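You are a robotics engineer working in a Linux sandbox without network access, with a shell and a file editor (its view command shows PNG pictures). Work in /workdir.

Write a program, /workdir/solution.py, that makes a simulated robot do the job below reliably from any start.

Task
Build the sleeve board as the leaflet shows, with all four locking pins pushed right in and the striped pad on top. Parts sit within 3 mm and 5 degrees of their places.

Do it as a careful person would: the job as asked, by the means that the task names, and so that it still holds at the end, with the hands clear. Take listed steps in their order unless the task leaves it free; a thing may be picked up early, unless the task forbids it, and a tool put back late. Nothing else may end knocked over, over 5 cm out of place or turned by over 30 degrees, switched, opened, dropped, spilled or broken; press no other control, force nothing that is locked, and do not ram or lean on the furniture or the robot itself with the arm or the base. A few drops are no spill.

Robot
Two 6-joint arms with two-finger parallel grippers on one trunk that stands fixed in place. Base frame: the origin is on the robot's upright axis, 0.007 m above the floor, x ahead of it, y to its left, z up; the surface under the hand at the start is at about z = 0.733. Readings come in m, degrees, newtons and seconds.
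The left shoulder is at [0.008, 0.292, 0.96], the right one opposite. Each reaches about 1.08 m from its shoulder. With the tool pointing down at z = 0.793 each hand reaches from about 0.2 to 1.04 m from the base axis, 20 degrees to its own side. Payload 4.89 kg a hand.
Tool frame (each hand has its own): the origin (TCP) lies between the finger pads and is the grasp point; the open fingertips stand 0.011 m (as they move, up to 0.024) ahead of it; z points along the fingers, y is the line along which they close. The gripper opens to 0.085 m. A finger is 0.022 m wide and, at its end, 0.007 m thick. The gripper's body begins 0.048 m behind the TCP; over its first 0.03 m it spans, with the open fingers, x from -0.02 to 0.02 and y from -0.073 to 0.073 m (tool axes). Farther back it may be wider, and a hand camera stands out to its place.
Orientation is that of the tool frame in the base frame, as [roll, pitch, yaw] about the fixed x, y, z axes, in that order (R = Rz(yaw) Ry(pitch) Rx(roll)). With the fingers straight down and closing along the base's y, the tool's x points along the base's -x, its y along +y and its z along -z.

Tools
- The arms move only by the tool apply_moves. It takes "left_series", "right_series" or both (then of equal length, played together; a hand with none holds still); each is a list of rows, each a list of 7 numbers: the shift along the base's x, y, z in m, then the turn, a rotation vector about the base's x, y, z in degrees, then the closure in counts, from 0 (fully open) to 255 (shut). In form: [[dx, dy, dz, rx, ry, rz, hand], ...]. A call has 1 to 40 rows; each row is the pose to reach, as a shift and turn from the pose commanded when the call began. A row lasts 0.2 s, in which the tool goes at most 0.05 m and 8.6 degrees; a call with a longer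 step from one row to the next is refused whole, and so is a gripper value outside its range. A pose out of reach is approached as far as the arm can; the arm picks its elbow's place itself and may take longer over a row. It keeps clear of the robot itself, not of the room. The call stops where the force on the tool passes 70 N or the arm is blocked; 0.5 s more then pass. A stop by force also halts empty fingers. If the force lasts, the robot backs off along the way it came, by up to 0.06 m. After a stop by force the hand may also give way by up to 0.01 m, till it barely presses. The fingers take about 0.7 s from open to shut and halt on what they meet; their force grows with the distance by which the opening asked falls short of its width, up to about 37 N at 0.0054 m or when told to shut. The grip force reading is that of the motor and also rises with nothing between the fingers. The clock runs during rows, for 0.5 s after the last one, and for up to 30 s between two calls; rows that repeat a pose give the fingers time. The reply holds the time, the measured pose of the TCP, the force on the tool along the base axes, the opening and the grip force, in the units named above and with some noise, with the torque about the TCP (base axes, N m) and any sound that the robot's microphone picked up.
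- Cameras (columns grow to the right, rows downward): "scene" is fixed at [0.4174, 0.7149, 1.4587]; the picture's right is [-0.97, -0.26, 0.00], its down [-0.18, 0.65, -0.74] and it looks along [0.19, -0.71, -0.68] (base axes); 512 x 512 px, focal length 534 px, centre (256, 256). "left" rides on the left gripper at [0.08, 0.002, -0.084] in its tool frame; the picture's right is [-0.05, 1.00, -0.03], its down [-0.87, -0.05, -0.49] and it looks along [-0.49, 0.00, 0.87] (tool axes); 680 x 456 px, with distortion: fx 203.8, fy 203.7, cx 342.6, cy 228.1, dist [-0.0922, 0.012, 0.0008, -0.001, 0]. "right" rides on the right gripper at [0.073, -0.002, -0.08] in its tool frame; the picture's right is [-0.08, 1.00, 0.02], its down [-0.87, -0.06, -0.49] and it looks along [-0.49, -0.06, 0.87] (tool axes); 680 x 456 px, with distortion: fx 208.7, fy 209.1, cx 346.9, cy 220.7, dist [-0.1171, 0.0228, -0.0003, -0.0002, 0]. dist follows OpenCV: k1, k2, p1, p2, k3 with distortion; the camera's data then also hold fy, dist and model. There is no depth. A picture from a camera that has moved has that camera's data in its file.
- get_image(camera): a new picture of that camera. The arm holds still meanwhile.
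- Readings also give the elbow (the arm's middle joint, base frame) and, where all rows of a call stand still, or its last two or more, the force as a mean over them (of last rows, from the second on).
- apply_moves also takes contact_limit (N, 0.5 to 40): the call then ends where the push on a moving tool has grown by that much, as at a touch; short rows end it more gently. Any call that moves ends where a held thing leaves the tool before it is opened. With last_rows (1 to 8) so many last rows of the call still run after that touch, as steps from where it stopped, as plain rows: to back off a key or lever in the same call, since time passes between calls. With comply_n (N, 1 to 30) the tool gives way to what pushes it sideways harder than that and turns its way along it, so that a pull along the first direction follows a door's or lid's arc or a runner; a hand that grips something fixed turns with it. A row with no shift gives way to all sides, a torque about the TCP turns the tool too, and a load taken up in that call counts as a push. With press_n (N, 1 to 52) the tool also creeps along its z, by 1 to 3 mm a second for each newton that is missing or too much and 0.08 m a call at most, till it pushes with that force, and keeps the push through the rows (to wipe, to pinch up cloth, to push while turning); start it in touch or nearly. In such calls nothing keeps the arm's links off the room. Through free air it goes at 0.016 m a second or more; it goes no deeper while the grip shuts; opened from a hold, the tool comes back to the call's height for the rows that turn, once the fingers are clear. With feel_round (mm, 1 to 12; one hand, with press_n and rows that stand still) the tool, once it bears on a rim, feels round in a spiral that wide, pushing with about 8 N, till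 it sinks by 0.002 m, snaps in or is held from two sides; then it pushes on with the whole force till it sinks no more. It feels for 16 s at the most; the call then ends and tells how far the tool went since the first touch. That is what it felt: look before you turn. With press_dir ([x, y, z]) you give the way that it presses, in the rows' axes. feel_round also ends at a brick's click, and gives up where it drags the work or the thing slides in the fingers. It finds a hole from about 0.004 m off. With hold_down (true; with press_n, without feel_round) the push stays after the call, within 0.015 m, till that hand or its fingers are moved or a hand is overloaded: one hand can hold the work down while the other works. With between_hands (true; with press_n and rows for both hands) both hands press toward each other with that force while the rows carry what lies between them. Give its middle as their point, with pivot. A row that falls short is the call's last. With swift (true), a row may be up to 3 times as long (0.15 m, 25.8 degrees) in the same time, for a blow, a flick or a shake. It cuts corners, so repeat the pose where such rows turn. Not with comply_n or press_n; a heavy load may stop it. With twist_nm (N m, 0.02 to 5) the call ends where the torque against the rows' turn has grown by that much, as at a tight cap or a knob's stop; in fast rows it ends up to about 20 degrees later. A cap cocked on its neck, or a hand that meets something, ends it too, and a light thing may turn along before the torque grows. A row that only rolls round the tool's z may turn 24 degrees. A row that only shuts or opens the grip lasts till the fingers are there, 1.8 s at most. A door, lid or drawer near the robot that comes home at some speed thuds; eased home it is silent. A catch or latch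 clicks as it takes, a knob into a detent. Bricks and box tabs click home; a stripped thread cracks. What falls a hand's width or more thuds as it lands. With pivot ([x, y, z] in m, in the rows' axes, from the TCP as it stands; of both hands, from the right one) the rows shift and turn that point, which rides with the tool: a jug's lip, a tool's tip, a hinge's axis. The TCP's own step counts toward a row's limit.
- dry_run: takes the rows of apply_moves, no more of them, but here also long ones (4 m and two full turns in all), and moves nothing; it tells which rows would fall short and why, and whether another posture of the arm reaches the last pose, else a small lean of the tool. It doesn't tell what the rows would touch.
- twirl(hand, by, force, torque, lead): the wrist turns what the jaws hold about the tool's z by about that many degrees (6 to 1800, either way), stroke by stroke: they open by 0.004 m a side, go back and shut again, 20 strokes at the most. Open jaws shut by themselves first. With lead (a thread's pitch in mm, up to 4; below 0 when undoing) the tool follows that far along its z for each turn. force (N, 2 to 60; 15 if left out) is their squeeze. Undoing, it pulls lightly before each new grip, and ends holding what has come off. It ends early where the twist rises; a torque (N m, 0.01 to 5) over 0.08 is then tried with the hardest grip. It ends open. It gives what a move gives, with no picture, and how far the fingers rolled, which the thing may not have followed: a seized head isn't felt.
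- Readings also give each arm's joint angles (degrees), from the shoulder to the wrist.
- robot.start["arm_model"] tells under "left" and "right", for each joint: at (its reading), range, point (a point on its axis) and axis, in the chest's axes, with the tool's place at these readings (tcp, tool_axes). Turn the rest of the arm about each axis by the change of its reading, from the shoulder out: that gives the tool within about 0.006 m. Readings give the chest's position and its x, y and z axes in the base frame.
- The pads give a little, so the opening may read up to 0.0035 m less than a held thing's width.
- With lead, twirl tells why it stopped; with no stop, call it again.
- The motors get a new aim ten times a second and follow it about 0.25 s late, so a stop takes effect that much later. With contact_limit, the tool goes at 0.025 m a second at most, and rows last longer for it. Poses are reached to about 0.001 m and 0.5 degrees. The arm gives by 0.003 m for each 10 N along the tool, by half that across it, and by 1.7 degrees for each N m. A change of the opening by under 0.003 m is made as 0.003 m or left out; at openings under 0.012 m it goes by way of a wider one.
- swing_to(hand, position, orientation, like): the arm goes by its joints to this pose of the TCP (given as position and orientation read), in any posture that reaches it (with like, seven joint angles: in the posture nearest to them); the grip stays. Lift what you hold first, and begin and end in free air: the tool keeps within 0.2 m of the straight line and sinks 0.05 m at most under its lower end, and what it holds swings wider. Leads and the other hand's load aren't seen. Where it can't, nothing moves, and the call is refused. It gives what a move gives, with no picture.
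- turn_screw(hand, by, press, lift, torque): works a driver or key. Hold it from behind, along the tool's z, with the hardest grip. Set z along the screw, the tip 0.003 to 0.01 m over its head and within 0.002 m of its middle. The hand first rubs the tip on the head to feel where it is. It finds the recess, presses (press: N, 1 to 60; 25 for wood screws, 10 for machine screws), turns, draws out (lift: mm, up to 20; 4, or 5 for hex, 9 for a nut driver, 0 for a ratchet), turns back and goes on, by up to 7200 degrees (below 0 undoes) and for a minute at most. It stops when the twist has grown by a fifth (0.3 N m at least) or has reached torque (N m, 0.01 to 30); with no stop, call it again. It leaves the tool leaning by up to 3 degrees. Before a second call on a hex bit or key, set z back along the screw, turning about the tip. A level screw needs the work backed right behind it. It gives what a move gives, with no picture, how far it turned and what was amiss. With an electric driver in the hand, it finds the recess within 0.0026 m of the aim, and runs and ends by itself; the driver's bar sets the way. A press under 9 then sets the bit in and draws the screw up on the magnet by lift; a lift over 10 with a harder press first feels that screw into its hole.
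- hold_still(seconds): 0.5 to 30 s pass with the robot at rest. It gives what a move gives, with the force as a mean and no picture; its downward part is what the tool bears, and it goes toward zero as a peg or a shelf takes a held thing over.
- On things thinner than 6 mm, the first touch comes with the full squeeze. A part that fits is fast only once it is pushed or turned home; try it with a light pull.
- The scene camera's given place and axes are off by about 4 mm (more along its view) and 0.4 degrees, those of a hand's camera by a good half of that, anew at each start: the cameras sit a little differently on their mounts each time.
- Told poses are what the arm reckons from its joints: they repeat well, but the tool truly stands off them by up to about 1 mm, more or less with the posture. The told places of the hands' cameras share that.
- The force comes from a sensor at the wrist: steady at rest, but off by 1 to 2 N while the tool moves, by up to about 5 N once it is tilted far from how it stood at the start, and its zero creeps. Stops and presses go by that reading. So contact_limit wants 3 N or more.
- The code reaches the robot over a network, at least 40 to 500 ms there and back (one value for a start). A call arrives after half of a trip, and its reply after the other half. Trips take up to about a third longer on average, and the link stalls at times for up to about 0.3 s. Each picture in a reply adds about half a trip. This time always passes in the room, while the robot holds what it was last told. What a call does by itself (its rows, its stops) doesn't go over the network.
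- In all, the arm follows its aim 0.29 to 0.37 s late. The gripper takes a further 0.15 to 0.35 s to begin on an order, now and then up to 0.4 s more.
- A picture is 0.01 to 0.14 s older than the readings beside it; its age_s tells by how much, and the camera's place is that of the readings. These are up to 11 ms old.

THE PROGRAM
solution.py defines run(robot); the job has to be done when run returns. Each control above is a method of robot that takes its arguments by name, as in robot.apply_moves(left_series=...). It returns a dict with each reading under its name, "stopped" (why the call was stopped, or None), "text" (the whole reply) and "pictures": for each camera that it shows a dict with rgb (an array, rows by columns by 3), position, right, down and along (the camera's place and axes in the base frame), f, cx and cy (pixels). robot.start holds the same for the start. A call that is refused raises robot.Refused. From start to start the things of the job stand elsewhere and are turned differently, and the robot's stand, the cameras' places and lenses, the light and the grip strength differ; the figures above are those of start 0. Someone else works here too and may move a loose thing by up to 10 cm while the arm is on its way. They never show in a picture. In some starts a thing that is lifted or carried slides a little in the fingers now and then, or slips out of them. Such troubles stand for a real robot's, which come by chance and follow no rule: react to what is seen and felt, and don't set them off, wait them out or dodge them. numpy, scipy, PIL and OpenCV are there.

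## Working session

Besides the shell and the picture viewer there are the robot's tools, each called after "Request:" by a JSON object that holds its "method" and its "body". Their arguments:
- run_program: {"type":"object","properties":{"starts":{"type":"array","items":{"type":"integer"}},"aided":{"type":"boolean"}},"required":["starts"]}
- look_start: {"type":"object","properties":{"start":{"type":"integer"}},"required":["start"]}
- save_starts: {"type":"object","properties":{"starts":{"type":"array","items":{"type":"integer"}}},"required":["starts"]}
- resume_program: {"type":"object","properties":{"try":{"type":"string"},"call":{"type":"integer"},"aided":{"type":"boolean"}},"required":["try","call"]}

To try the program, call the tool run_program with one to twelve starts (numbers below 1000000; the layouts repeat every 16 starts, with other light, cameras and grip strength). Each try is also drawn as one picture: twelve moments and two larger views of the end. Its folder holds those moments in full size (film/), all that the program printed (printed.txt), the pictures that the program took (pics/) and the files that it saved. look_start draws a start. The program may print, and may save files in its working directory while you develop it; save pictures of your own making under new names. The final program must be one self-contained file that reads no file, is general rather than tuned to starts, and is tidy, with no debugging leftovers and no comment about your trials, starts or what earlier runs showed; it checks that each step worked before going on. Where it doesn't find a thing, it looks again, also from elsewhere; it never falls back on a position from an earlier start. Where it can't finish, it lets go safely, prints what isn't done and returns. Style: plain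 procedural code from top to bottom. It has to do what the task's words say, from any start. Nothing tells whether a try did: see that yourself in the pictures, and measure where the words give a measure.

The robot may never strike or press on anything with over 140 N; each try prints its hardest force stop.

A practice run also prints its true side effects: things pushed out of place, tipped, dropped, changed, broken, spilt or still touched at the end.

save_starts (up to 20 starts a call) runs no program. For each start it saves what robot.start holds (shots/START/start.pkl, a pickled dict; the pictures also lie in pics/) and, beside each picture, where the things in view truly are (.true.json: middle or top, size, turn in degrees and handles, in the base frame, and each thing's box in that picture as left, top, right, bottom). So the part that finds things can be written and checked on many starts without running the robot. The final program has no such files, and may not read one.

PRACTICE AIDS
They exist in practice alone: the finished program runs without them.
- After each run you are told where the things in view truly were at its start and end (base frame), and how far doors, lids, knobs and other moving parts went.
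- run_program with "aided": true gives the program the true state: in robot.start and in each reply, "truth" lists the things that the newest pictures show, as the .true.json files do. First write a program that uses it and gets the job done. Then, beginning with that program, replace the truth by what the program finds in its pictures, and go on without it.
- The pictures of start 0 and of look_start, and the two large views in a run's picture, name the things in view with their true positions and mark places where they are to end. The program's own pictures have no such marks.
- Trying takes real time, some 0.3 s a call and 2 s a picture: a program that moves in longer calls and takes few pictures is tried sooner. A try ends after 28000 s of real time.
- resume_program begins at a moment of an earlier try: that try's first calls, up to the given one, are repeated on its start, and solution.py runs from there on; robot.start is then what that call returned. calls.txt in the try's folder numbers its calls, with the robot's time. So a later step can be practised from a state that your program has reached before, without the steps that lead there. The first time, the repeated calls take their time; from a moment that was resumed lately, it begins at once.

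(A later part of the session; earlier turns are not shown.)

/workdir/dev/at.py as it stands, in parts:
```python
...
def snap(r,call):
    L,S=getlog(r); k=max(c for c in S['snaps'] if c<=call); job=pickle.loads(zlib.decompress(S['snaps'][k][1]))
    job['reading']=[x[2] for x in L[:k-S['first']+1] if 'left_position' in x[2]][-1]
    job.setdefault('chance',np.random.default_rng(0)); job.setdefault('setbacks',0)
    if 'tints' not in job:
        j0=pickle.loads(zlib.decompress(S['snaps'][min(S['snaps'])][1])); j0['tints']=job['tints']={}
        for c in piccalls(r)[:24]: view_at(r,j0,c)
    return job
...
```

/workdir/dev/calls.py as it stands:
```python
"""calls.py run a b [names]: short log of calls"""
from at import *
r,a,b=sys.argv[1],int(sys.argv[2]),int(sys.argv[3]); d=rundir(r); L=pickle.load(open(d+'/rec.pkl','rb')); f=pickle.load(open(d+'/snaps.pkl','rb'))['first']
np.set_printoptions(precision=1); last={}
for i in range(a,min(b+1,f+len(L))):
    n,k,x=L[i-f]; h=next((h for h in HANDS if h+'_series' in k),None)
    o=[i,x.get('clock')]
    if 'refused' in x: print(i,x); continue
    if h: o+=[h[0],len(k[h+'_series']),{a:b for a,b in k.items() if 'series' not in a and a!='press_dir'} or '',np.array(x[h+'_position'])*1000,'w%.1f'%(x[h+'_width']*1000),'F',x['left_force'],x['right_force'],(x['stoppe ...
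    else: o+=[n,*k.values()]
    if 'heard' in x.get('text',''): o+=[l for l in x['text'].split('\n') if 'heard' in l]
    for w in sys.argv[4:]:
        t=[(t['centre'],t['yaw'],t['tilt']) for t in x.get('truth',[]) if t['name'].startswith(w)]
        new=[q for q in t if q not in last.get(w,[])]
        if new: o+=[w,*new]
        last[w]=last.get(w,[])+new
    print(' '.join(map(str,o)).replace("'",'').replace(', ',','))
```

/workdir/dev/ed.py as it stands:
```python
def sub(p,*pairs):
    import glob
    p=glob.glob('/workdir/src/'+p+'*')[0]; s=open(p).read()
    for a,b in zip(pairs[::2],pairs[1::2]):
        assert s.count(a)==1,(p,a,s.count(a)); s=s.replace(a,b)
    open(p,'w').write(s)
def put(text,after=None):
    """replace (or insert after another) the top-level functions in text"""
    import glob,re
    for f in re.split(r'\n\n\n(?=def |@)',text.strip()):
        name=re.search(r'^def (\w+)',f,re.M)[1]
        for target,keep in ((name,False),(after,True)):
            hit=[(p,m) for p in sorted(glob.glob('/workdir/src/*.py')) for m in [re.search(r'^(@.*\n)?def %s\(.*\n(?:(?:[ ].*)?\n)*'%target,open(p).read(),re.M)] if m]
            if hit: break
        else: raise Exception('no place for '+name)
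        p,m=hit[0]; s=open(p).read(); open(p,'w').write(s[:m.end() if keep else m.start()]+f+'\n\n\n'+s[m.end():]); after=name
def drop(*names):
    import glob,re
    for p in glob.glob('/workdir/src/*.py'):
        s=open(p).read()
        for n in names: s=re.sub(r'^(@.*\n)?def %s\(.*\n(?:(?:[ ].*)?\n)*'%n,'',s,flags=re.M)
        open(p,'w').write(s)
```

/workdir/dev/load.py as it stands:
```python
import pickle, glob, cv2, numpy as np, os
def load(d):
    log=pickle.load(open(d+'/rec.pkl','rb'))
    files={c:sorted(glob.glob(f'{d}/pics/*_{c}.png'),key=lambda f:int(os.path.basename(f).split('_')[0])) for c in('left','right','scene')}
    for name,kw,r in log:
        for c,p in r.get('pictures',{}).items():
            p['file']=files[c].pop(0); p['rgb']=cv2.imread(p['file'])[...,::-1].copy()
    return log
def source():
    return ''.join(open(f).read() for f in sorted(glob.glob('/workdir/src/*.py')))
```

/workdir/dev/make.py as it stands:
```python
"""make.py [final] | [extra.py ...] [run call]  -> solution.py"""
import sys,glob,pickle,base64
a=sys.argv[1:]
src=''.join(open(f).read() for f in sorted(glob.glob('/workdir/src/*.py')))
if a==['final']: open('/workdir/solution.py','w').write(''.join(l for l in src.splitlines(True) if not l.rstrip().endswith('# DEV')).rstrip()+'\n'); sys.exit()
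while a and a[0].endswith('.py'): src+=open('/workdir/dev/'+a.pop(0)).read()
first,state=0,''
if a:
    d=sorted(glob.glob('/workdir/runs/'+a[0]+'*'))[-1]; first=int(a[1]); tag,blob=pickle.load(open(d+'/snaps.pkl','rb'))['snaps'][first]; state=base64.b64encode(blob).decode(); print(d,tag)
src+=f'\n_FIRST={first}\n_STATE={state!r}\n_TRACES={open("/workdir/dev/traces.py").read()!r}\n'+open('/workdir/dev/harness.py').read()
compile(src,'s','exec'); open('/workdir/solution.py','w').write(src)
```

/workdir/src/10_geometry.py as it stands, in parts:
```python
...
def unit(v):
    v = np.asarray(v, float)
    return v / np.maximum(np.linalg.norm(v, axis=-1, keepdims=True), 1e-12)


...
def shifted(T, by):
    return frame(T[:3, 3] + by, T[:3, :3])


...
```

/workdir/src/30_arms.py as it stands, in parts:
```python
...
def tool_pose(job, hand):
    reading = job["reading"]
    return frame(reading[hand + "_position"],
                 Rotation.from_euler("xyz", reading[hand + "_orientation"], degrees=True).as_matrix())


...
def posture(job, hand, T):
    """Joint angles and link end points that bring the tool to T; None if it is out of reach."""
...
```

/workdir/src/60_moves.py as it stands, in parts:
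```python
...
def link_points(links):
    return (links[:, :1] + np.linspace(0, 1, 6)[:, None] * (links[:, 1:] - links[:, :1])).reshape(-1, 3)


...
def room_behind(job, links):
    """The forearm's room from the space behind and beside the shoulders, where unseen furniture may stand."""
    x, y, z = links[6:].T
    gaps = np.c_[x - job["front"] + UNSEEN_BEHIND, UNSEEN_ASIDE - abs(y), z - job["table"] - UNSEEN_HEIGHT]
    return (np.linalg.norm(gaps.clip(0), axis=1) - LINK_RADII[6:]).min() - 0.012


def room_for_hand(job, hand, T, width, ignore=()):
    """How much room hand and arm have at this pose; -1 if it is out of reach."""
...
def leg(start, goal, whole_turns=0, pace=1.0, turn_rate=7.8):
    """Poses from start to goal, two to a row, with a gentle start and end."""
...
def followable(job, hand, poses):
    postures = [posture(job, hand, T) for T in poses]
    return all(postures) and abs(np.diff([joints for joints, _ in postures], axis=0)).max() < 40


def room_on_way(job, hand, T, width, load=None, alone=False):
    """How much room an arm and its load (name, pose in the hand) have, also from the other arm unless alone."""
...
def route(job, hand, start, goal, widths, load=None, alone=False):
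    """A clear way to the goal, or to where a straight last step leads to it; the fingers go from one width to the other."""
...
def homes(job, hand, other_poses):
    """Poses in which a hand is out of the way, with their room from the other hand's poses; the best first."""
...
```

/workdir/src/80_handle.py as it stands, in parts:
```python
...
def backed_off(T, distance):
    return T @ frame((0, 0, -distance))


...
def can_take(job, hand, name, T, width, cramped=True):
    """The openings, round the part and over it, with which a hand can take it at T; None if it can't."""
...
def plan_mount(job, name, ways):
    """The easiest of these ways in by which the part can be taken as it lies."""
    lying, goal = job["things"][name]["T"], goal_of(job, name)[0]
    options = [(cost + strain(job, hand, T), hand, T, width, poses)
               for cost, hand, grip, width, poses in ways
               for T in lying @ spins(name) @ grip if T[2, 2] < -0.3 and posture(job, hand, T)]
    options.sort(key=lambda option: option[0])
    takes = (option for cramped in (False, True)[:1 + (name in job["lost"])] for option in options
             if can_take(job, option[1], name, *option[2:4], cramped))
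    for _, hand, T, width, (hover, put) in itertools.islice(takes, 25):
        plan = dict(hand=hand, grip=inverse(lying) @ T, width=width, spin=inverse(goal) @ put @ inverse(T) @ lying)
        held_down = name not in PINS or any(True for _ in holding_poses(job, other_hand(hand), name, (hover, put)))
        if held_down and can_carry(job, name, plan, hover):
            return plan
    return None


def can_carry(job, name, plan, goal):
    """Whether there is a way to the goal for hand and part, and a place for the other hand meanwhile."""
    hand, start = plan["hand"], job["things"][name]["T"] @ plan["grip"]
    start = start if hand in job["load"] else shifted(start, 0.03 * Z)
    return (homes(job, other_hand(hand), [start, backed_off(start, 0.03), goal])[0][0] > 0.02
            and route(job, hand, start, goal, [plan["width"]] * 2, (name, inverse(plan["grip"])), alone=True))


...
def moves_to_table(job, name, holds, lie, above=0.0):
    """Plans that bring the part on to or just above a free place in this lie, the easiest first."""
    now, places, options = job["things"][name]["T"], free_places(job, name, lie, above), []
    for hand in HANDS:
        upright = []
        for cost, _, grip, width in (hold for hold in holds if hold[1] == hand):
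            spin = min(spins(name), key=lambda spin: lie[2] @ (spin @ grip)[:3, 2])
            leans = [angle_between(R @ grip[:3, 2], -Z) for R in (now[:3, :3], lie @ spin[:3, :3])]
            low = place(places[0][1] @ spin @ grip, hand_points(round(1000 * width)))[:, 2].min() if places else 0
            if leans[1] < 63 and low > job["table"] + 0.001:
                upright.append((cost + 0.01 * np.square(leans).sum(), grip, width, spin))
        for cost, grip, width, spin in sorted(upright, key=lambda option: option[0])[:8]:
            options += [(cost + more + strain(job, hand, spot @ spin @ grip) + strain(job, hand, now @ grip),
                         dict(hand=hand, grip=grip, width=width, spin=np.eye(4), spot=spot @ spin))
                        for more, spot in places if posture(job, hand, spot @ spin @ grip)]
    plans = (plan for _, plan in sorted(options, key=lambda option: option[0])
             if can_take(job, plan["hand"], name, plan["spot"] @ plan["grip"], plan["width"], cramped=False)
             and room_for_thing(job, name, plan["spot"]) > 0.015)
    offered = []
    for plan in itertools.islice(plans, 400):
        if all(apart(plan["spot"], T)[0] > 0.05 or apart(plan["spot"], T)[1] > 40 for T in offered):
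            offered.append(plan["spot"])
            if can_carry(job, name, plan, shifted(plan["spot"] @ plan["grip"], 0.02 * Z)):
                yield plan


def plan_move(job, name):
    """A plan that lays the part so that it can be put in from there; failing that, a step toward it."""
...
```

View /tmp/lensfix.png

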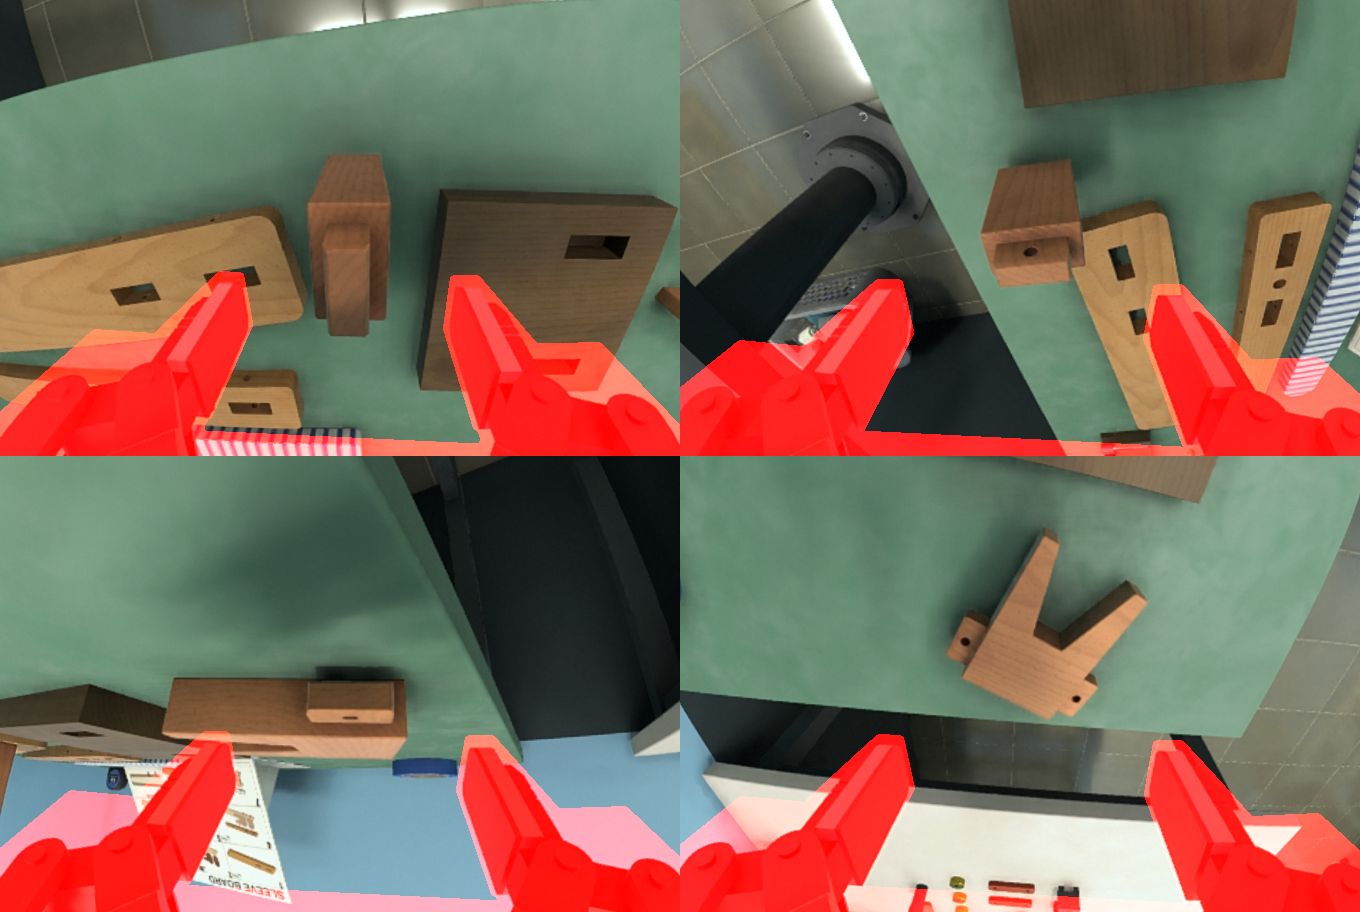

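```bash
cd /workdir/dev; export OPENBLAS_NUM_THREADS=1; cat nogo.py; grep -n "" ../runs/038_start162*/trace.txt | sed -n 1,80p | cut -c1-200
```

```text
import sys,os; sys.path.insert(0,'/workdir/dev')
from fake import *
import fake
job=start(latest(sys.argv[1]),int(sys.argv[2]) if len(sys.argv)>2 else 0)
_go=M.go; n=[0]
def go(job,hand,goal,width=None):
    r=_go(job,hand,goal,width)
    if not r:
        n[0]+=1; w=opening(job,hand); o=other_hand(hand); A=job['aim'][hand]; L=job['load'].get(hand)
        print('FAIL',sys._getframe(1).f_code.co_name,hand,L and L[0],job['built'][-1],'other at',tool_pose(job,o)[:3,3])
        for T in (A,goal):
            P=posture(job,hand,T)
            print('   ',T[:3,3],T[:3,2],P and P[0].round(),'way %.3f alone %.3f'%(room_on_way(job,hand,T,w,L),room_on_way(job,hand,T,w,L,True)),P and 'behind %.3f'%room_behind(job,link_points(P[1])))
        if n[0]>4: pickle.dump((dict(job,robot=None),hand,goal,width),open('/tmp/case.pkl','wb')); sys.exit()
    return r
M.go=go
M.build(job)
1:41 0.742 1.027 {'left': array([ 3.1, -0.5,  3.3,  2.9, -0.9, -0.3]), 'right': array([-0.4, -0.7, -4.6, -0.8, -2.9, -4.2])} missing set()
2:41 >> mount post
3:41   plan left [ 0.  0. -1.]
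4:43    refit post 1 [0.0, -0.05] [ 0.  0. -0.] [-0.  0. -0.]
5:43 SETBACK post isn't where it was
6:43 >> mount post
7:50    refit base 3 [np.float64(0.99)] [ 1.2  0.1 -0. ] [ 0. -0.  0.]
8:71    refit base 13 [np.float64(0.97)] [-1.2 -0.   0. ] [-0.  0. -0.]
9:71    found post 13 [652.1 240.4 805.7] [ 0.   0.  57.3]
10:71   plan left [ 0.  0. -1.]
11:73    refit post 1 [0.0, -0.05] [-0.  0.  0.] [-0.  0.  0.]
12:76    width 0.03288 0.0329 [-0.6  0.4  0.1]
13:78 SETBACK post slipped out of the fingers
14:78 >> mount post
15:85    refit base 3 [np.float64(0.99)] [ 0.4 -0.2 -0. ] [ 0. -0.  0.]
16:106    refit base 13 [np.float64(0.97)] [-0.3  0.3  0. ] [ 0. -0.  0.]
17:106    found post 13 [662.7 224.4 805.7] [-0.  -0.  57.3]
18:106   plan left [-0.  0. -1.]
19:108    refit post 1 [0.0, -0.05] [ 0. -0.  0.] [0. 0. 0.]
20:108 SETBACK post isn't where it was
21:108 >> mount post
22:115    refit base 3 [np.float64(0.97)] [ 1.1 -0.2 -0. ] [ 0. -0.  0.]
23:136    refit base 13 [np.float64(0.96)] [-1.1  0.2  0. ] [-0.  0. -0.]
24:136    found post 13 [662.7 224.5 805.7] [ 0.  -0.  57.3]
25:136   plan left [ 0. -0. -1.]
26:138    refit post 1 [0.0, -0.05] [ 0.  0. -0.] [-0. -0.  0.]
27:141    width 0.03288 0.0329 [-0.3  0.3  0.5]
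28:146    held post 2 [88.  85.2 81. ] [ 0.  -0.2  0.1] [ 0.2  0.6 -0.8]
29:146    refit base 2 [np.float64(0.99)] [ 0.1 -0.2 -0. ] [-0.  0. -0.]
30:147    at [-0.1  0.3 24.9] F [-0.7  0.3 -1.1] ['contact_limit'] 
31:148    at [-0.2  1.   0.2] F [-0.4  0.1  0.5] ['contact_limit'] the force on the tool changed by as much
32:150    mount post -> None
33:150 >> secure post
34:152    refit base 2 [np.float64(0.96)] [ 0.5  0.4 -0. ] [ 0.  -0.   0.1]
35:152    out post [86.4 -0.2 76.4  0.  77.3 -0.2]
36:152    secure post -> None
37:152 >> mount knee
38:152   move knee left [ 0.  -0.7 -0.7] [763.3 550.  808.4]
39:154    refit knee 1 [0.0, np.float64(-0.03)] [ 0. -0. -0.] [-0. -0. -0.]
40:154 SETBACK knee isn't where it was
41:154 >> mount knee
42:161    refit base 3 [0.0, np.float64(-0.05)] [0. 0. 0.] [-0.  0.  0.]
43:182    refit base 13 [np.float64(0.96)] [-0.4  0.4  0. ] [-0.  0. -0.]
44:182    found knee 13 [748.1 570.2 758.4] [ 0.  57.3  0. ]
45:182   move knee left [ 0.  -0.7 -0.7] [722.5 576.  808.4]
46:184 SETBACK the left hand found no way
47:184 >> mount knee
48:184   move knee left [ 0.  -0.7 -0.7] [762.5 564.  808.4]
49:185 SETBACK the left hand found no way
50:185 >> mount knee
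51:191 SETBACK no hand can take knee
52:191 >> mount knee
53:197    refit base 3 [0.0, np.float64(0.33)] [-0.1 29.6  0. ] [ 0.  -0.   8.6]
54:218    refit base 13 [np.float64(0.96)] [-0.1 -0.  -0. ] [ 0. -0.  0.]
55:218    found knee 13 [700.5 583.3 758.4] [ 0.  57.3  0. ]
56:218   move knee left [ 0.  -0.7 -0.7] [722.5 576.  808.4]
57:221    refit knee 1 [0.0, np.float64(-0.03)] [ 0.  0. -0.] [-0. -0. -0.]
58:224    width 0.0411 0.0413 [1.  1.8 1.7]
59:227    held knee 1 [79.7 77.  69.6] [-0.  -2.1 -0.7] [-3.   0.   0.1]
60:231    mount knee -> None
61:231 >> mount knee
62:231   plan left [ 0.1 -0.  -1. ]
63:233    refit knee 1 [np.float64(1.0)] [-0.4 -0.6 -0.1] [ 0. -0. -0.]
64:236    width 0.03288 0.0329 [0.  1.  0.8]
65:241    held knee 2 [89.3 86.1 78.3] [-0.2  0.3 -0. ] [ 0.  -0.2 -0.2]
66:241    refit base 2 [np.float64(0.9)] [-0.1 -0.2 -0. ] [-0.   0.  -0.1]
67:242    at [ 0.   0.1 24.4] F [-0.6  0.  -1.7] ['contact_limit'] 
68:243    at [0.2 0.5 0.1] F [-0.7 -0.4  0.9] ['contact_limit'] the force on the tool changed by as much
69:245    mount knee -> None
70:245 >> secure knee
71:247    refit base 2 [np.float64(0.92)] [0.1 0.1 0. ] [ 0.  -0.   0.1]
72:247    out knee [89.1  0.1 78.8  0.1 78.   0. ]
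73:247    secure knee -> None
74:247 >> mount pin 1
75:247   plan right [1.  0.  0.3]
76:249    refit pin 1 1 [np.float64(0.95)] [-0.  -0.2 -1.1] [ 0.1 -0.  -0. ]
77:252    width 0.01644 0.0163 [-0.5  0.3  1. ]
78:257    held pin 1 2 [91.7 89.4 82.3 86.2 72. ] [2.7 0.1 3.3] [ 0.1 -0.8  0. ]
79:257    refit base 2 [np.float64(0.92)] [0.4 0.6 0. ] [ 0.  -0.   0.2]
80:261    bear left [-2.3  0.2 48.7] -0.6579 0
```

```bash
cd /workdir/dev; export OPENBLAS_NUM_THREADS=1; cat fake.py; cat t1.py | head -40; python3 calls.py 038_start162 180 187
```

```text
"""fake.py run ...: planning test with an ideal robot. env SEEDS (perturbed copies), DROP (prob), V verbose"""
from top import *
import time, t1 as M
class Fake:
    class Refused(Exception): pass
    def __init__(s,job): s.job=job; s.r=dict(job['reading']); s.r['pictures']={}; s.t=0; s.grip=None; s.ymin=0; s.xmin=1
    def apply_moves(s,**k):
        h=next(h for h in HANDS if h+'_series' in k); rows=np.array(k[h+'_series']); A=s.job['aim'][h]; r=dict(s.r); s.t+=.2*len(rows)+.8
        for row in rows:
            T=frame(A[:3,3]+row[:3],turn(row[3:6],1)@A[:3,:3]); p,rad=arm_points(s.job,h,T,.05); s.ymin=min(s.ymin,(p[:,1]-rad).min()); P=posture(s.job,h,T); s.xmin=min(s.xmin,room_behind(s.job,link_points(P[1]))) if P else s.xmin
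        r[h+'_position']=T[:3,3]-.003*Z*('press_n' in k); r[h+'_orientation']=Rotation.from_matrix(T[:3,:3]).as_euler('xyz',degrees=True)
        w=FULL_OPENING*(1-row[6]/255)
        if row[6]==255 and s.grip and s.grip[0]==h: w=s.grip[1]
        r[h+'_width']=w; r[h+'_force']=[0,0,k.get('press_n',0)]; r['stopped']=None; s.r=r; return r
V=os.environ.get('V'); notes=[]
M.say=lambda *a: (print(*a) if V else None); M._check=lambda *a:None; M.print=lambda *a: notes.append(str(a[0]))
M.take_view=lambda job,h:dict(hand=h); M.standing_out=lambda *a:0
def refit(job,views,g):
    if len(views)<2 and job['load'] and g['names'][0] not in job['built']: notes.append('noside '+g['names'][0])
    return True
M.refit=refit; M.refit_held=lambda job,views,h: refit(job,views,dict(names=[job['load'][h][0]]))
_take,_let,_line=M.take,M.let_go,M.line_up
def take(job,n,p):
    T=job['things'][n]['T']@p['grip']; notes.append('%s%s:%s%d'%('MOVE ' if 'spot' in p else '',n[0]+n[-1],p['hand'][0],angle_between(T[:3,2],-Z)+.5)); job['robot'].grip=(p['hand'],p['width'])
    try: _take(job,n,p)
    except Setback: job['robot'].grip=None; raise
def let_go(job,h): job['robot'].grip=None; _let(job,h)
def line_up(job,n,p):
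    if rng.random()<float(os.environ.get('DROP',0)):
        a,b=middle_of(job,n),put_pose(job,n,p)[0][:3,3]; th=job['things'][n]; L=LIES[th['kind']]; t=rng.random()
        for i in range(999):
            R=turn(Z,rng.random()*360 if SHAPES[th['kind']]['radius']<.15 else heading(th['T'][:,0])+10*rng.normal())@L[rng.integers(len(L))]; c=SHAPES[th['kind']]['corners']*job['scale']@R.T
            T=frame(np.r_[(a+t*(b-a))[:2]+(.02+.001*i)*rng.normal(size=2),job['table']-c[:,2].min()],R)
            if room_for_thing(job,n,T)>0 and on_map(job['bare'],T[:3,3]): break
        th['T']=T; notes.append('DROP'); job['robot'].grip=None; del job['load'][p['hand']]; go_straight(job,p['hand'],shifted(job['aim'][p['hand']],.05*Z)); M.lose(job,n); raise Setback('')
    _line(job,n,p)
def push_home(job,n,p):
    put,way=put_pose(job,n,p); go_straight(job,p['hand'],shifted(put,-.5*way*(n in DOWELS))); return True
def set_down(job,n,p): go_straight(job,p['hand'],put_pose(job,n,p)[0]); job['things'][n]['T']=p['spot']; M.let_go(job,p['hand'])
def push(job,h,way,limit):
    if h in job['load']: go_straight(job,h,shifted(job['aim'][h],Z*(job['table']-corners_of(job,job['things'][job['load'][h][0]])[:,2].min())))
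_lose=M.lose; kept={}
def lose(job,n): kept[n]=job['things'][n]; _lose(job,n)
def look_for(job,n):
    k=len(M.views_round(job,job['lost'][n])); job['things'][n]=kept[n]
    if k<3: notes.append(f'only {k} views')
for f in (take,let_go,push_home,set_down,push,lose,look_for,line_up): setattr(M,f.__name__,f)
def table_front(job): return AREA[0,0]+MAP_CELL*np.argmax(job['bare'].mean(1)>.25)
def start(r,seed):
    global rng; rng=np.random.default_rng(seed+1000*int(r.split('start')[1])); d=rundir(r); S=pickle.load(open(d+'/snaps.pkl','rb')); k=min(S['snaps']); job=pickle.loads(zlib.decompress(S['snaps'][k][1]))
    job['reading']=[x[2] for x in pickle.load(open(d+'/rec.pkl','rb'))[:k+1] if 'left_position' in x[2]][-1]; job.update(secured=[],hindered=[],setbacks=0,chance=np.random.default_rng(0)); job['robot']=Fake(job)
    for c in sorted(S['snaps']):
        for n,t in pickle.loads(zlib.decompress(S['snaps'][c][1]))['things'].items():
            if n not in job['things']: job['things'][n]=truth_things([t for x in pickle.load(open(d+'/rec.pkl','rb'))[:k] for t in x[2].get('truth',[]) if KIND.get(t['name'])==n][:1],job['scale']).get(n,t)
    if 'bounds' not in job:
        for l in ('bare','top','clutter','workplace'): job[l]=job[l][16:]
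        job['clutter'][:22]=0; corners=np.vstack([corners_of(job,t) for t in job['things'].values()]); reach=np.vstack([OWN_SPACE,corners+(.28,.21,0),corners-(0,.21,0)]); job['bounds']=reach.min(0),reach.max(0)
    if seed:
        f=rng.uniform(.93,1.08)/job['scale']; dz=rng.uniform(.73,.75)-job['table']
        for t in job['things'].values(): t['T']=shifted(t['T'],Z*(dz+(f-1)*(t['T'][2,3]-job['table'])))
        job['scale']*=f; job['table']+=dz
        if os.environ.get('SHIFT'):
            lo,hi=eval(os.environ['SHIFT']); far=max(np.linalg.norm(middle_of(job,n)[:2]) for n in job['things'] if n in ORDER)
            k=int(min(rng.uniform(lo,hi)-table_front(job),1.08-far)/MAP_CELL); j=int(rng.integers(-6,7)); by=MAP_CELL*np.array([k,j,0])
            for t in job['things'].values(): t['T']=shifted(t['T'],by)
            for l in ('bare','top','clutter','workplace'): job[l]=ndimage.shift(job[l],(k,j),order=0,mode='nearest')
            job['bare']&=np.arange(len(job['bare']))[:,None]>=k
            corners=np.vstack([corners_of(job,t) for t in job['things'].values()]); reach=np.vstack([OWN_SPACE,corners+(.28,.21,0),corners-(0,.21,0)]); job['bounds']=reach.min(0),reach.max(0)
            notes.append('(base %s)'%middle_of(job,'base')[:2])
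        for i in range(int(os.environ.get('MOVED',0))):
            n=rng.choice(os.environ.get('WHO',','.join(ORDER)).split(',')); th=job['things'][n]
            for i in range(99):
                T=shifted(th['T'],turn(Z,rng.random()*360)@X*rng.uniform(.03,.1))
                if room_for_thing(job,n,T)>0.005 and on_map(job['bare'],corners_of(job,dict(th,T=T))).all():
                    if n in PINS: T=frame(np.r_[T[:2,3],job['table']+.0098*job['scale']],turn(Z,heading(T[:,2]))@LIES['pin'][0])
                    notes.append(f"({n} moved {(T-th['T'])[:2,3]})"); th['T']=T; break
    job['front']=table_front(job)
    for h in HANDS:
        if room_for_hand(job,h,tool_pose(job,h),.085)<.01:
            T=job['aim'][h]=homes(job,h,[])[0][1]; job['reading']=job['robot'].r=dict(job['reading'],**{h+'_position':T[:3,3],h+'_orientation':Rotation.from_matrix(T[:3,:3]).as_euler('xyz',degrees=True)})
    if os.environ.get('SURVEY'): notes.append('views %s'%[len(f(job,h)) for f,h in ((sweep,'right'),(sweep,'left'),(calibration_views,'left'),(calibration_views,'right'))])
    return job
def latest(r): return r if 'start' in r else os.path.basename(os.path.dirname([f for f in sorted(glob.glob(f'/workdir/runs/*/snaps.pkl')) if int(f.split('start')[1].split('/')[0])%16==int(r) and pickle.load(open(f,'rb'))['first']==0 and pickle.load(open(f,'rb'))['snaps']][-1]))
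import signal
def _alarm(*a): raise KeyboardInterrupt
signal.signal(signal.SIGALRM,_alarm)
if __name__=='__main__':
  for r in sys.argv[1:]:
    r=latest(r)
    for seed in eval(os.environ.get('SEEDS','[0]')):
        notes.clear(); job=start(r,seed); t0=time.time(); signal.alarm(int(os.environ.get('LIMIT',150)))
        try: M.build(job); M.withdraw(job)
        except KeyboardInterrupt: notes.append('TIMEOUT after '+job['built'][-1])
        signal.alarm(0); ok=len(job['secured'])==10
        short=[n for n in notes if n and (os.environ.get('ALL') or ':' not in n or 'MOVE' in n or int(n.split(':')[1][1:])>25)]
        print(r[9:],seed,'OK' if ok else 'FAIL','%ds y%.2f b%.3f'%(time.time()-t0,job['robot'].ymin,job['robot'].xmin),'; '.join(k+('' if c==1 else f' x{c}') for k,g in itertools.groupby(short) for c in [len(list(g))])[:260],flush=True)
import sys; sys.path.insert(0,'/workdir/dev')
from load import *; from mont import mont
exec(source())
np.set_printoptions(precision=2,suppress=True,linewidth=200)
KIND={'base board':'base','arm board':'arm','striped pad':'pad','straight post':'post','knee post':'knee','locking pin':'pin','dowel':'dowel','post holder':'holder','pin rest':'rest'}
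def truth_things(tr,s):
    out={}
    for t in tr:
        k=KIND.get(t['name'])
        if not k: continue
        T=frame(t['centre'],turn(Z,t['yaw']))
        if k in('base','arm','pad','holder','rest'): T[2,3]-=t['size'][2]/2
        if k=='knee': T=T@frame(R=turn(X,90) if t['tilt']>60 else turn(Y,t['tilt']))@frame([-.036*s,0,0])
        if k=='pin': T=T@frame(R=turn(X,-90))@frame([0,0,-.04*s])
        n=k if k not in('pin','dowel') else k+str(sum(a.startswith(k) for a in out))
        out[n]=dict(kind=k,T=T)
    return out
def setup(d):
    L=load(d); job=dict(mount={h:np.zeros(6) for h in HANDS},calibrated=set(),things={},table=.74,scale=1.,table_tint={h:[] for h in HANDS}); views=[]; tr={}
    job['shoulder']={h:np.array(L[0][2]['arm_model'][h]['point'][0])+L[0][2]['chest position'] for h in HANDS}
    for n,k,r in L:
        if 'left_position' in r: job['reading']=r
        for t in r.get('truth',[]):
            if not any(a==t['name'] and np.linalg.norm(np.array(b)-t['centre'])<.01 for a,b in tr): tr[(t['name'],tuple(t['centre']))]=t
        for c,p in r.get('pictures',{}).items():
            if c!='scene': views.append(make_view(job,c,p))
    return job,views,list(tr.values())
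def overlay(job,v,names=None,k=2):
    im=cv2.resize(v['lens']['rgb'][...,::-1],None,fx=k,fy=k,interpolation=cv2.INTER_CUBIC)
    cs,_=cv2.findContours(cv2.resize(v['free'],None,fx=k,fy=k),cv2.RETR_LIST,cv2.CHAIN_APPROX_NONE); cv2.drawContours(im,cs,-1,(255,128,0),1)
    for n in names or job['things']:
        p,a=visible_edges(job,v,n)
        if len(p):
            px,nr=edge_normals(job,v,p,a); o,c=edge_offsets(v,px,nr,3)
            for q,b,cc in zip(px,o,c): im[int((q[1]+.5)*k),int((q[0]+.5)*k)]=(0,255,0) if abs(b)<1 and cc>7 else (255,0,255)
    return im[::-1,::-1].copy()
if __name__=='__main__':
  for s in (0,2,3,4,5,7,8,9):
    job,views,tr=setup(f'runs/006_start{s}')
    b=[t for t in tr if t['name']=='base board'][0]; job['scale']=s0=b['size'][0]/.38; job['table']=z0=b['foot_top_z'][0]
180 None get_image right
181 545.6 r 9  [ 589.9 -300.  1042.1] w85.2 F [0.1,0.7,0.2] [-0.3,-0.2,0.0] 
182 None get_image right
183 577.9 r 7  [ 429.9 -419.7 1131.6] w85.2 F [0.1,0.5,0.3] [-0.1,0.0,0.3] 
184 579.6 l 1  [ 430.   419.7 1131.6] w81.1 F [0.3,0.5,0.0] [-0.4,0.0,-0.1] 
185 592.2 l 1  [ 430.   419.7 1131.6] w81.1 F [0.1,0.5,0.3] [-0.3,-0.1,-0.4] 
186 602.4 l 13  [752.8 600.8 828.9] w0.0 F [-0.3,0.4,0.6] [-0.1,0.1,0.1] 
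187 606.9 l 31 {contact_limit: 6} [753.2 601.1 798.1] w0.0 F [-0.1,0.8,1.2] [-0.1,0.2,-0.2] stopped in row 19 (lef
```

```bash
cd /workdir/dev; export OPENBLAS_NUM_THREADS=1; python3 - <<'E'
from at import *
import time
r='038_start162'
job=snap(r,184)
t=time.time(); plan=plan_move(job,'knee'); print(time.time()-t)
h=plan['hand']; T=job['things']['knee']['T']@plan['grip']; o=can_take(job,h,'knee',T,plan['width']); print(o,T)
G=backed_off(T,.045)
print(posture(job,h,G)[0], posture(job,h,T)[0], posture(job,h,tool_pose(job,h))[0])
for dz in (0,.02,.04,.09,.15,.22,.3):
    P=shifted(G,dz*Z); p=posture(job,h,P); print(dz,p and p[0],room_on_way(job,h,P,o[1]),room_for_hand(job,h,P,o[1],['knee']), p and room_behind(job,link_points(p[1])))
print(job['bounds'])
E
```

```text
2.168607711791992
(np.float64(0.06309936627837685), np.float64(0.08109936627837686)) [[-0.66  0.37  0.66  0.69]
 [ 0.26  0.93 -0.26  0.63]
 [-0.71 -0.   -0.71  0.77]
 [ 0.    0.    0.    1.  ]]
[-47.76  37.06 119.18 175.34  48.44 -62.43] [-44.5   43.36 115.18 180.29  49.58 -58.38] [-21.2  -20.33 108.14  88.    89.93 -21.4 ]
0 [-47.76  37.06 119.18 175.34  48.44 -62.43] 0.02600991140679865 0.02600991140679865 0.02600991140679865
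0.02 [-47.76  34.26 119.25 172.62  48.44 -62.43] 0.02208470988880593 0.02208470988880593 0.02208470988880593
0.04 [-47.76  31.53 119.17 169.8   48.44 -62.43] 0.020404525002342164 0.020404525002342164 0.020404525002342164
0.09 [-47.76  25.08 118.28 162.46  48.44 -62.43] 0.0015248899000773926 0.0015248899000773926 0.0015248899000773926
0.15 [-47.76  18.24 115.95 153.3   48.44 -62.43] -0.004271841131043067 -0.004271841131043067 -0.004271841131043067
0.22 [-47.76  11.78 111.6  142.48  48.44 -62.43] -0.0013630970772374428 -0.0013630970772374428 -0.0013630970772374428
0.3 [-47.76   6.57 104.64 130.31  48.44 -62.43] 0.011331324257302853 0.011331324257302853 0.011331324257302853
(array([-0.5 , -0.66,  0.  ]), array([1.26, 0.86, 0.87]))
```

```bash
cd /workdir/dev; export OPENBLAS_NUM_THREADS=1; python3 - <<'E'
from at import *
import time
r='038_start162'
job=snap(r,184)
print(job['front'])
plan=plan_move(job,'knee')
h=plan['hand']; T=job['things']['knee']['T']@plan['grip']; o=can_take(job,h,'knee',T,plan['width'])
G=backed_off(T,.045); S=job['aim'][h]
def raised(T, height, reach, most):
    out = (T[:3, 3] - job["shoulder"][h]) * (1, 1, 0)
    return shifted(T, Z * max(height - T[2, 3], 0) + np.clip(reach - np.linalg.norm(out), -most, most) * unit(out))
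for det in ((.5,0),(1,.08),(1,.16)):
  for height in (0,S[2,3],S[2,3]+.09,S[2,3]+.22):
    up,over=raised(S,height,*det),raised(G,height,*det)
    P=leg(S,up)+leg(up,over)+leg(over,G)
    print(det,height,followable(job,h,P),np.array([room_on_way(job,h,p,.085)*1000 for p in P[::2]]).round())
t=time.time(); print(bool(route(job,h,S,G,(.085,.081))),time.time()-t)
E
```

```text
0.55
(0.5, 0) 0 True [ 32.  33.  18.  -5. -26. -36. -30. -40. -18. -10.  12.  24.  26.]
(0.5, 0) 1.1318451991458804 True [32. 33. 35. 30. 25. 23. 23. 21. 20. 18.  8.  0. -1. -3. -4.  4. 20. 24.]
(0.5, 0) 1.2218451991458805 True [32. 34. 36. 37. 39. 42. 46. 51. 55. 56. 53. 50. 37. 22. 10.  1. -1. -2. -4.  3. 20. 24.]
(0.5, 0) 1.3518451991458804 True [32. 34. 37. 41. 46. 50. 51. 51. 52. 54. 56. 58. 59. 58. 57. 58. 58. 50. 33. 17.  5. -1. -0. -5.  1. 18. 24.]
(1, 0.08) 0 True [35. 46. 51. 49. 37. 24. 12.  4.  4.  9.  9. 20. 32. 39. 16. 11. 22. 28.]
(1, 0.08) 1.1318451991458804 True [35. 46. 51. 51. 48. 45. 42. 41. 41. 40. 36. 35. 31. 27. 19. 13. 10. 10. 16. 22. 25.]
(1, 0.08) 1.2218451991458805 True [34. 42. 50. 55. 55. 56. 57. 58. 59. 59. 57. 53. 37. 31. 34. 33. 25. 17. 11.  6.  6. 13. 21. 25.]
(1, 0.08) 1.3518451991458804 True [33. 38. 44. 49. 54. 57. 59. 59. 59. 59. 59. 58. 57. 54. 49. 37. 31. 33. 36. 39. 41. 33. 24. 16.  9.  4.  4. 10. 21. 25.]
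(1, 0.16) 0 True [35. 46. 52. 56. 56. 55. 49. 42. 36. 32. 33. 39. 38. 43. 54. 25. -1. -3. 11. 11. 22. 28.]
(1, 0.16) 1.1318451991458804 True [35. 46. 52. 56. 56. 56. 54. 52. 50. 49. 48. 41. 34.  1. -4.  3. 12. 21. 27. 25. 24. 23. 25.]
(1, 0.16) 1.2218451991458805 True [35. 46. 54. 58. 58. 58. 58. 57. 56. 53. 49. 42. 35.  1. -5.  1.  8. 16. 23. 25. 21. 19. 22. 23. 25.]
(1, 0.16) 1.3518451991458804 True [34. 42. 50. 56. 59. 58. 52. 50. 50. 50. 48. 45. 41. 36. 33.  1. -5. -0.  5. 11. 16. 22. 28. 24. 18. 14. 13. 18. 22. 25.]
False 1.3130090236663818
```

```bash
cd /workdir/dev; export OPENBLAS_NUM_THREADS=1; python3 - <<'E'
from ed import *
put('''
def can_get_to(job, hand, name, grip, width):
    """Whether a hand has a way to this grip on the part, from where it is or from its home."""
    if hand in job["load"]:
        return True
    T = job["things"][name]["T"] @ grip
    widths = [can_take(job, hand, name, T, width)[1]] * 2
    return any(route(job, hand, start, backed_off(T, 0.045), widths, alone=True)
               for start in (homes(job, hand, [])[0][1], job["aim"][hand]))
''', after='can_take')
sub('80','''        if held_down and can_carry(job, name, plan, hover):''','''        if held_down and can_carry(job, name, plan, hover) and can_get_to(job, hand, name, plan["grip"], width):''',
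'''        for cost, grip, width, spin in sorted(upright, key=lambda option: option[0])[:8]:
''','''        upright.sort(key=lambda option: option[0])
        at_hand = (option for option in upright[:24] if can_get_to(job, hand, name, *option[1:3]))
        for cost, grip, width, spin in itertools.islice(at_hand, 8):
''')
E
python3 - <<'E'
from at import *
import time
r='038_start162'
job=snap(r,184)
t=time.time(); plan=plan_move(job,'knee'); print(time.time()-t, plan and (plan['hand'],plan['grip'][:3,2],plan['spot']))
E
timeout 550 python3 fake.py 0 1 2 3 4 5 6 7
```

```text
23.148260831832886 ('left', array([ 0.  , -0.87,  0.5 ]), array([[ 0.94, -0.26, -0.23,  0.68],
       [-0.25, -0.97,  0.06,  0.58],
       [-0.24,  0.  , -0.97,  0.81],
       [ 0.  ,  0.  ,  0.  ,  1.  ]]))
144 0 OK 28s y-0.64 b0.020 noside dowel 2
161 0 OK 35s y-0.58 b0.017 MOVE ke:l45
162 0 OK 53s y-0.59 b0.016 MOVE ke:l45; noside knee; noside dowel 1; pd:l35
163 0 OK 45s y-0.63 b0.016 MOVE ke:l30
164 0 OK 30s y-0.60 b0.017 MOVE pd:l45
165 0 OK 34s y-0.58 b0.018 MOVE ke:l30
166 0 OK 22s y-0.61 b0.016 MOVE ke:l30; noside dowel 1
55 0 OK 31s y-0.57 b0.016 
```

```bash
cd /workdir; python3 dev/make.py; cd dev; export OPENBLAS_NUM_THREADS=1; timeout 550 python3 fake.py 8 9 10 11 12 13 14 15; python3 lenses.py | tail -14
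```

```text
120 0 OK 31s y-0.60 b0.017 MOVE am:l0
57 0 OK 23s y-0.65 b0.018 
186 0 OK 38s y-0.62 b0.012 
1003 0 OK 35s y-0.62 b0.016 
60 0 OK 30s y-0.61 b0.016 noside dowel 2
109 0 OK 31s y-0.60 b0.015 noside dowel 1
110 0 OK 43s y-0.62 b0.005 MOVE ke:l45; noside dowel 1
111 0 OK 26s y-0.65 b0.016 
radial
207
start left f k1 k2 k3 c2 turn turn/c2 rad9 pos along cx cy
[   0.       0.     163.7     -0.117   -0.008    0.       1.523    3.18     1.369 -196.096    0.073   -0.006   -0.089   -0.508   -0.07     0.859  319.6    214.3  ]
[999999.         1.       328.8       -0.038      0.057      0.         6.576      9.         5.102   3633.63       0.086      0.006     -0.079     -0.353      0.07       0.935    360.4      241.7  ]
[[ 162.       1.     328.8     -0.063   -0.008    0.       1.523    3.18     2.088 -196.096]
 [3007.       1.     328.2     -0.07    -0.005    0.       1.551    3.429    2.211  -11.421]
 [3035.       1.     317.8     -0.059   -0.005    0.       1.625    3.632    2.235   34.418]
 [3015.       0.     315.8     -0.071   -0.004    0.       1.703    3.609    2.12    71.718]
 [3029.       0.     291.8     -0.06    -0.002    0.       1.959    4.421    2.257  255.354]
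 [1003.       0.     247.9     -0.04    -0.002    0.       2.719    5.594    2.058  348.795]
 [3030.       1.     253.3     -0.04    -0.002    0.       2.597    5.594    2.154  357.761]
 [  28.       0.     247.4     -0.045   -0.001    0.       2.82     5.977    2.12   376.815]]
[164. 173. 179. 184. 188. 191. 194. 197. 199. 201. 202. 203. 204. 206. 208. 210. 211. 212. 214. 216. 217. 218. 219. 221. 223. 225. 228. 230. 232. 235. 240. 243. 246. 254. 318.]
```

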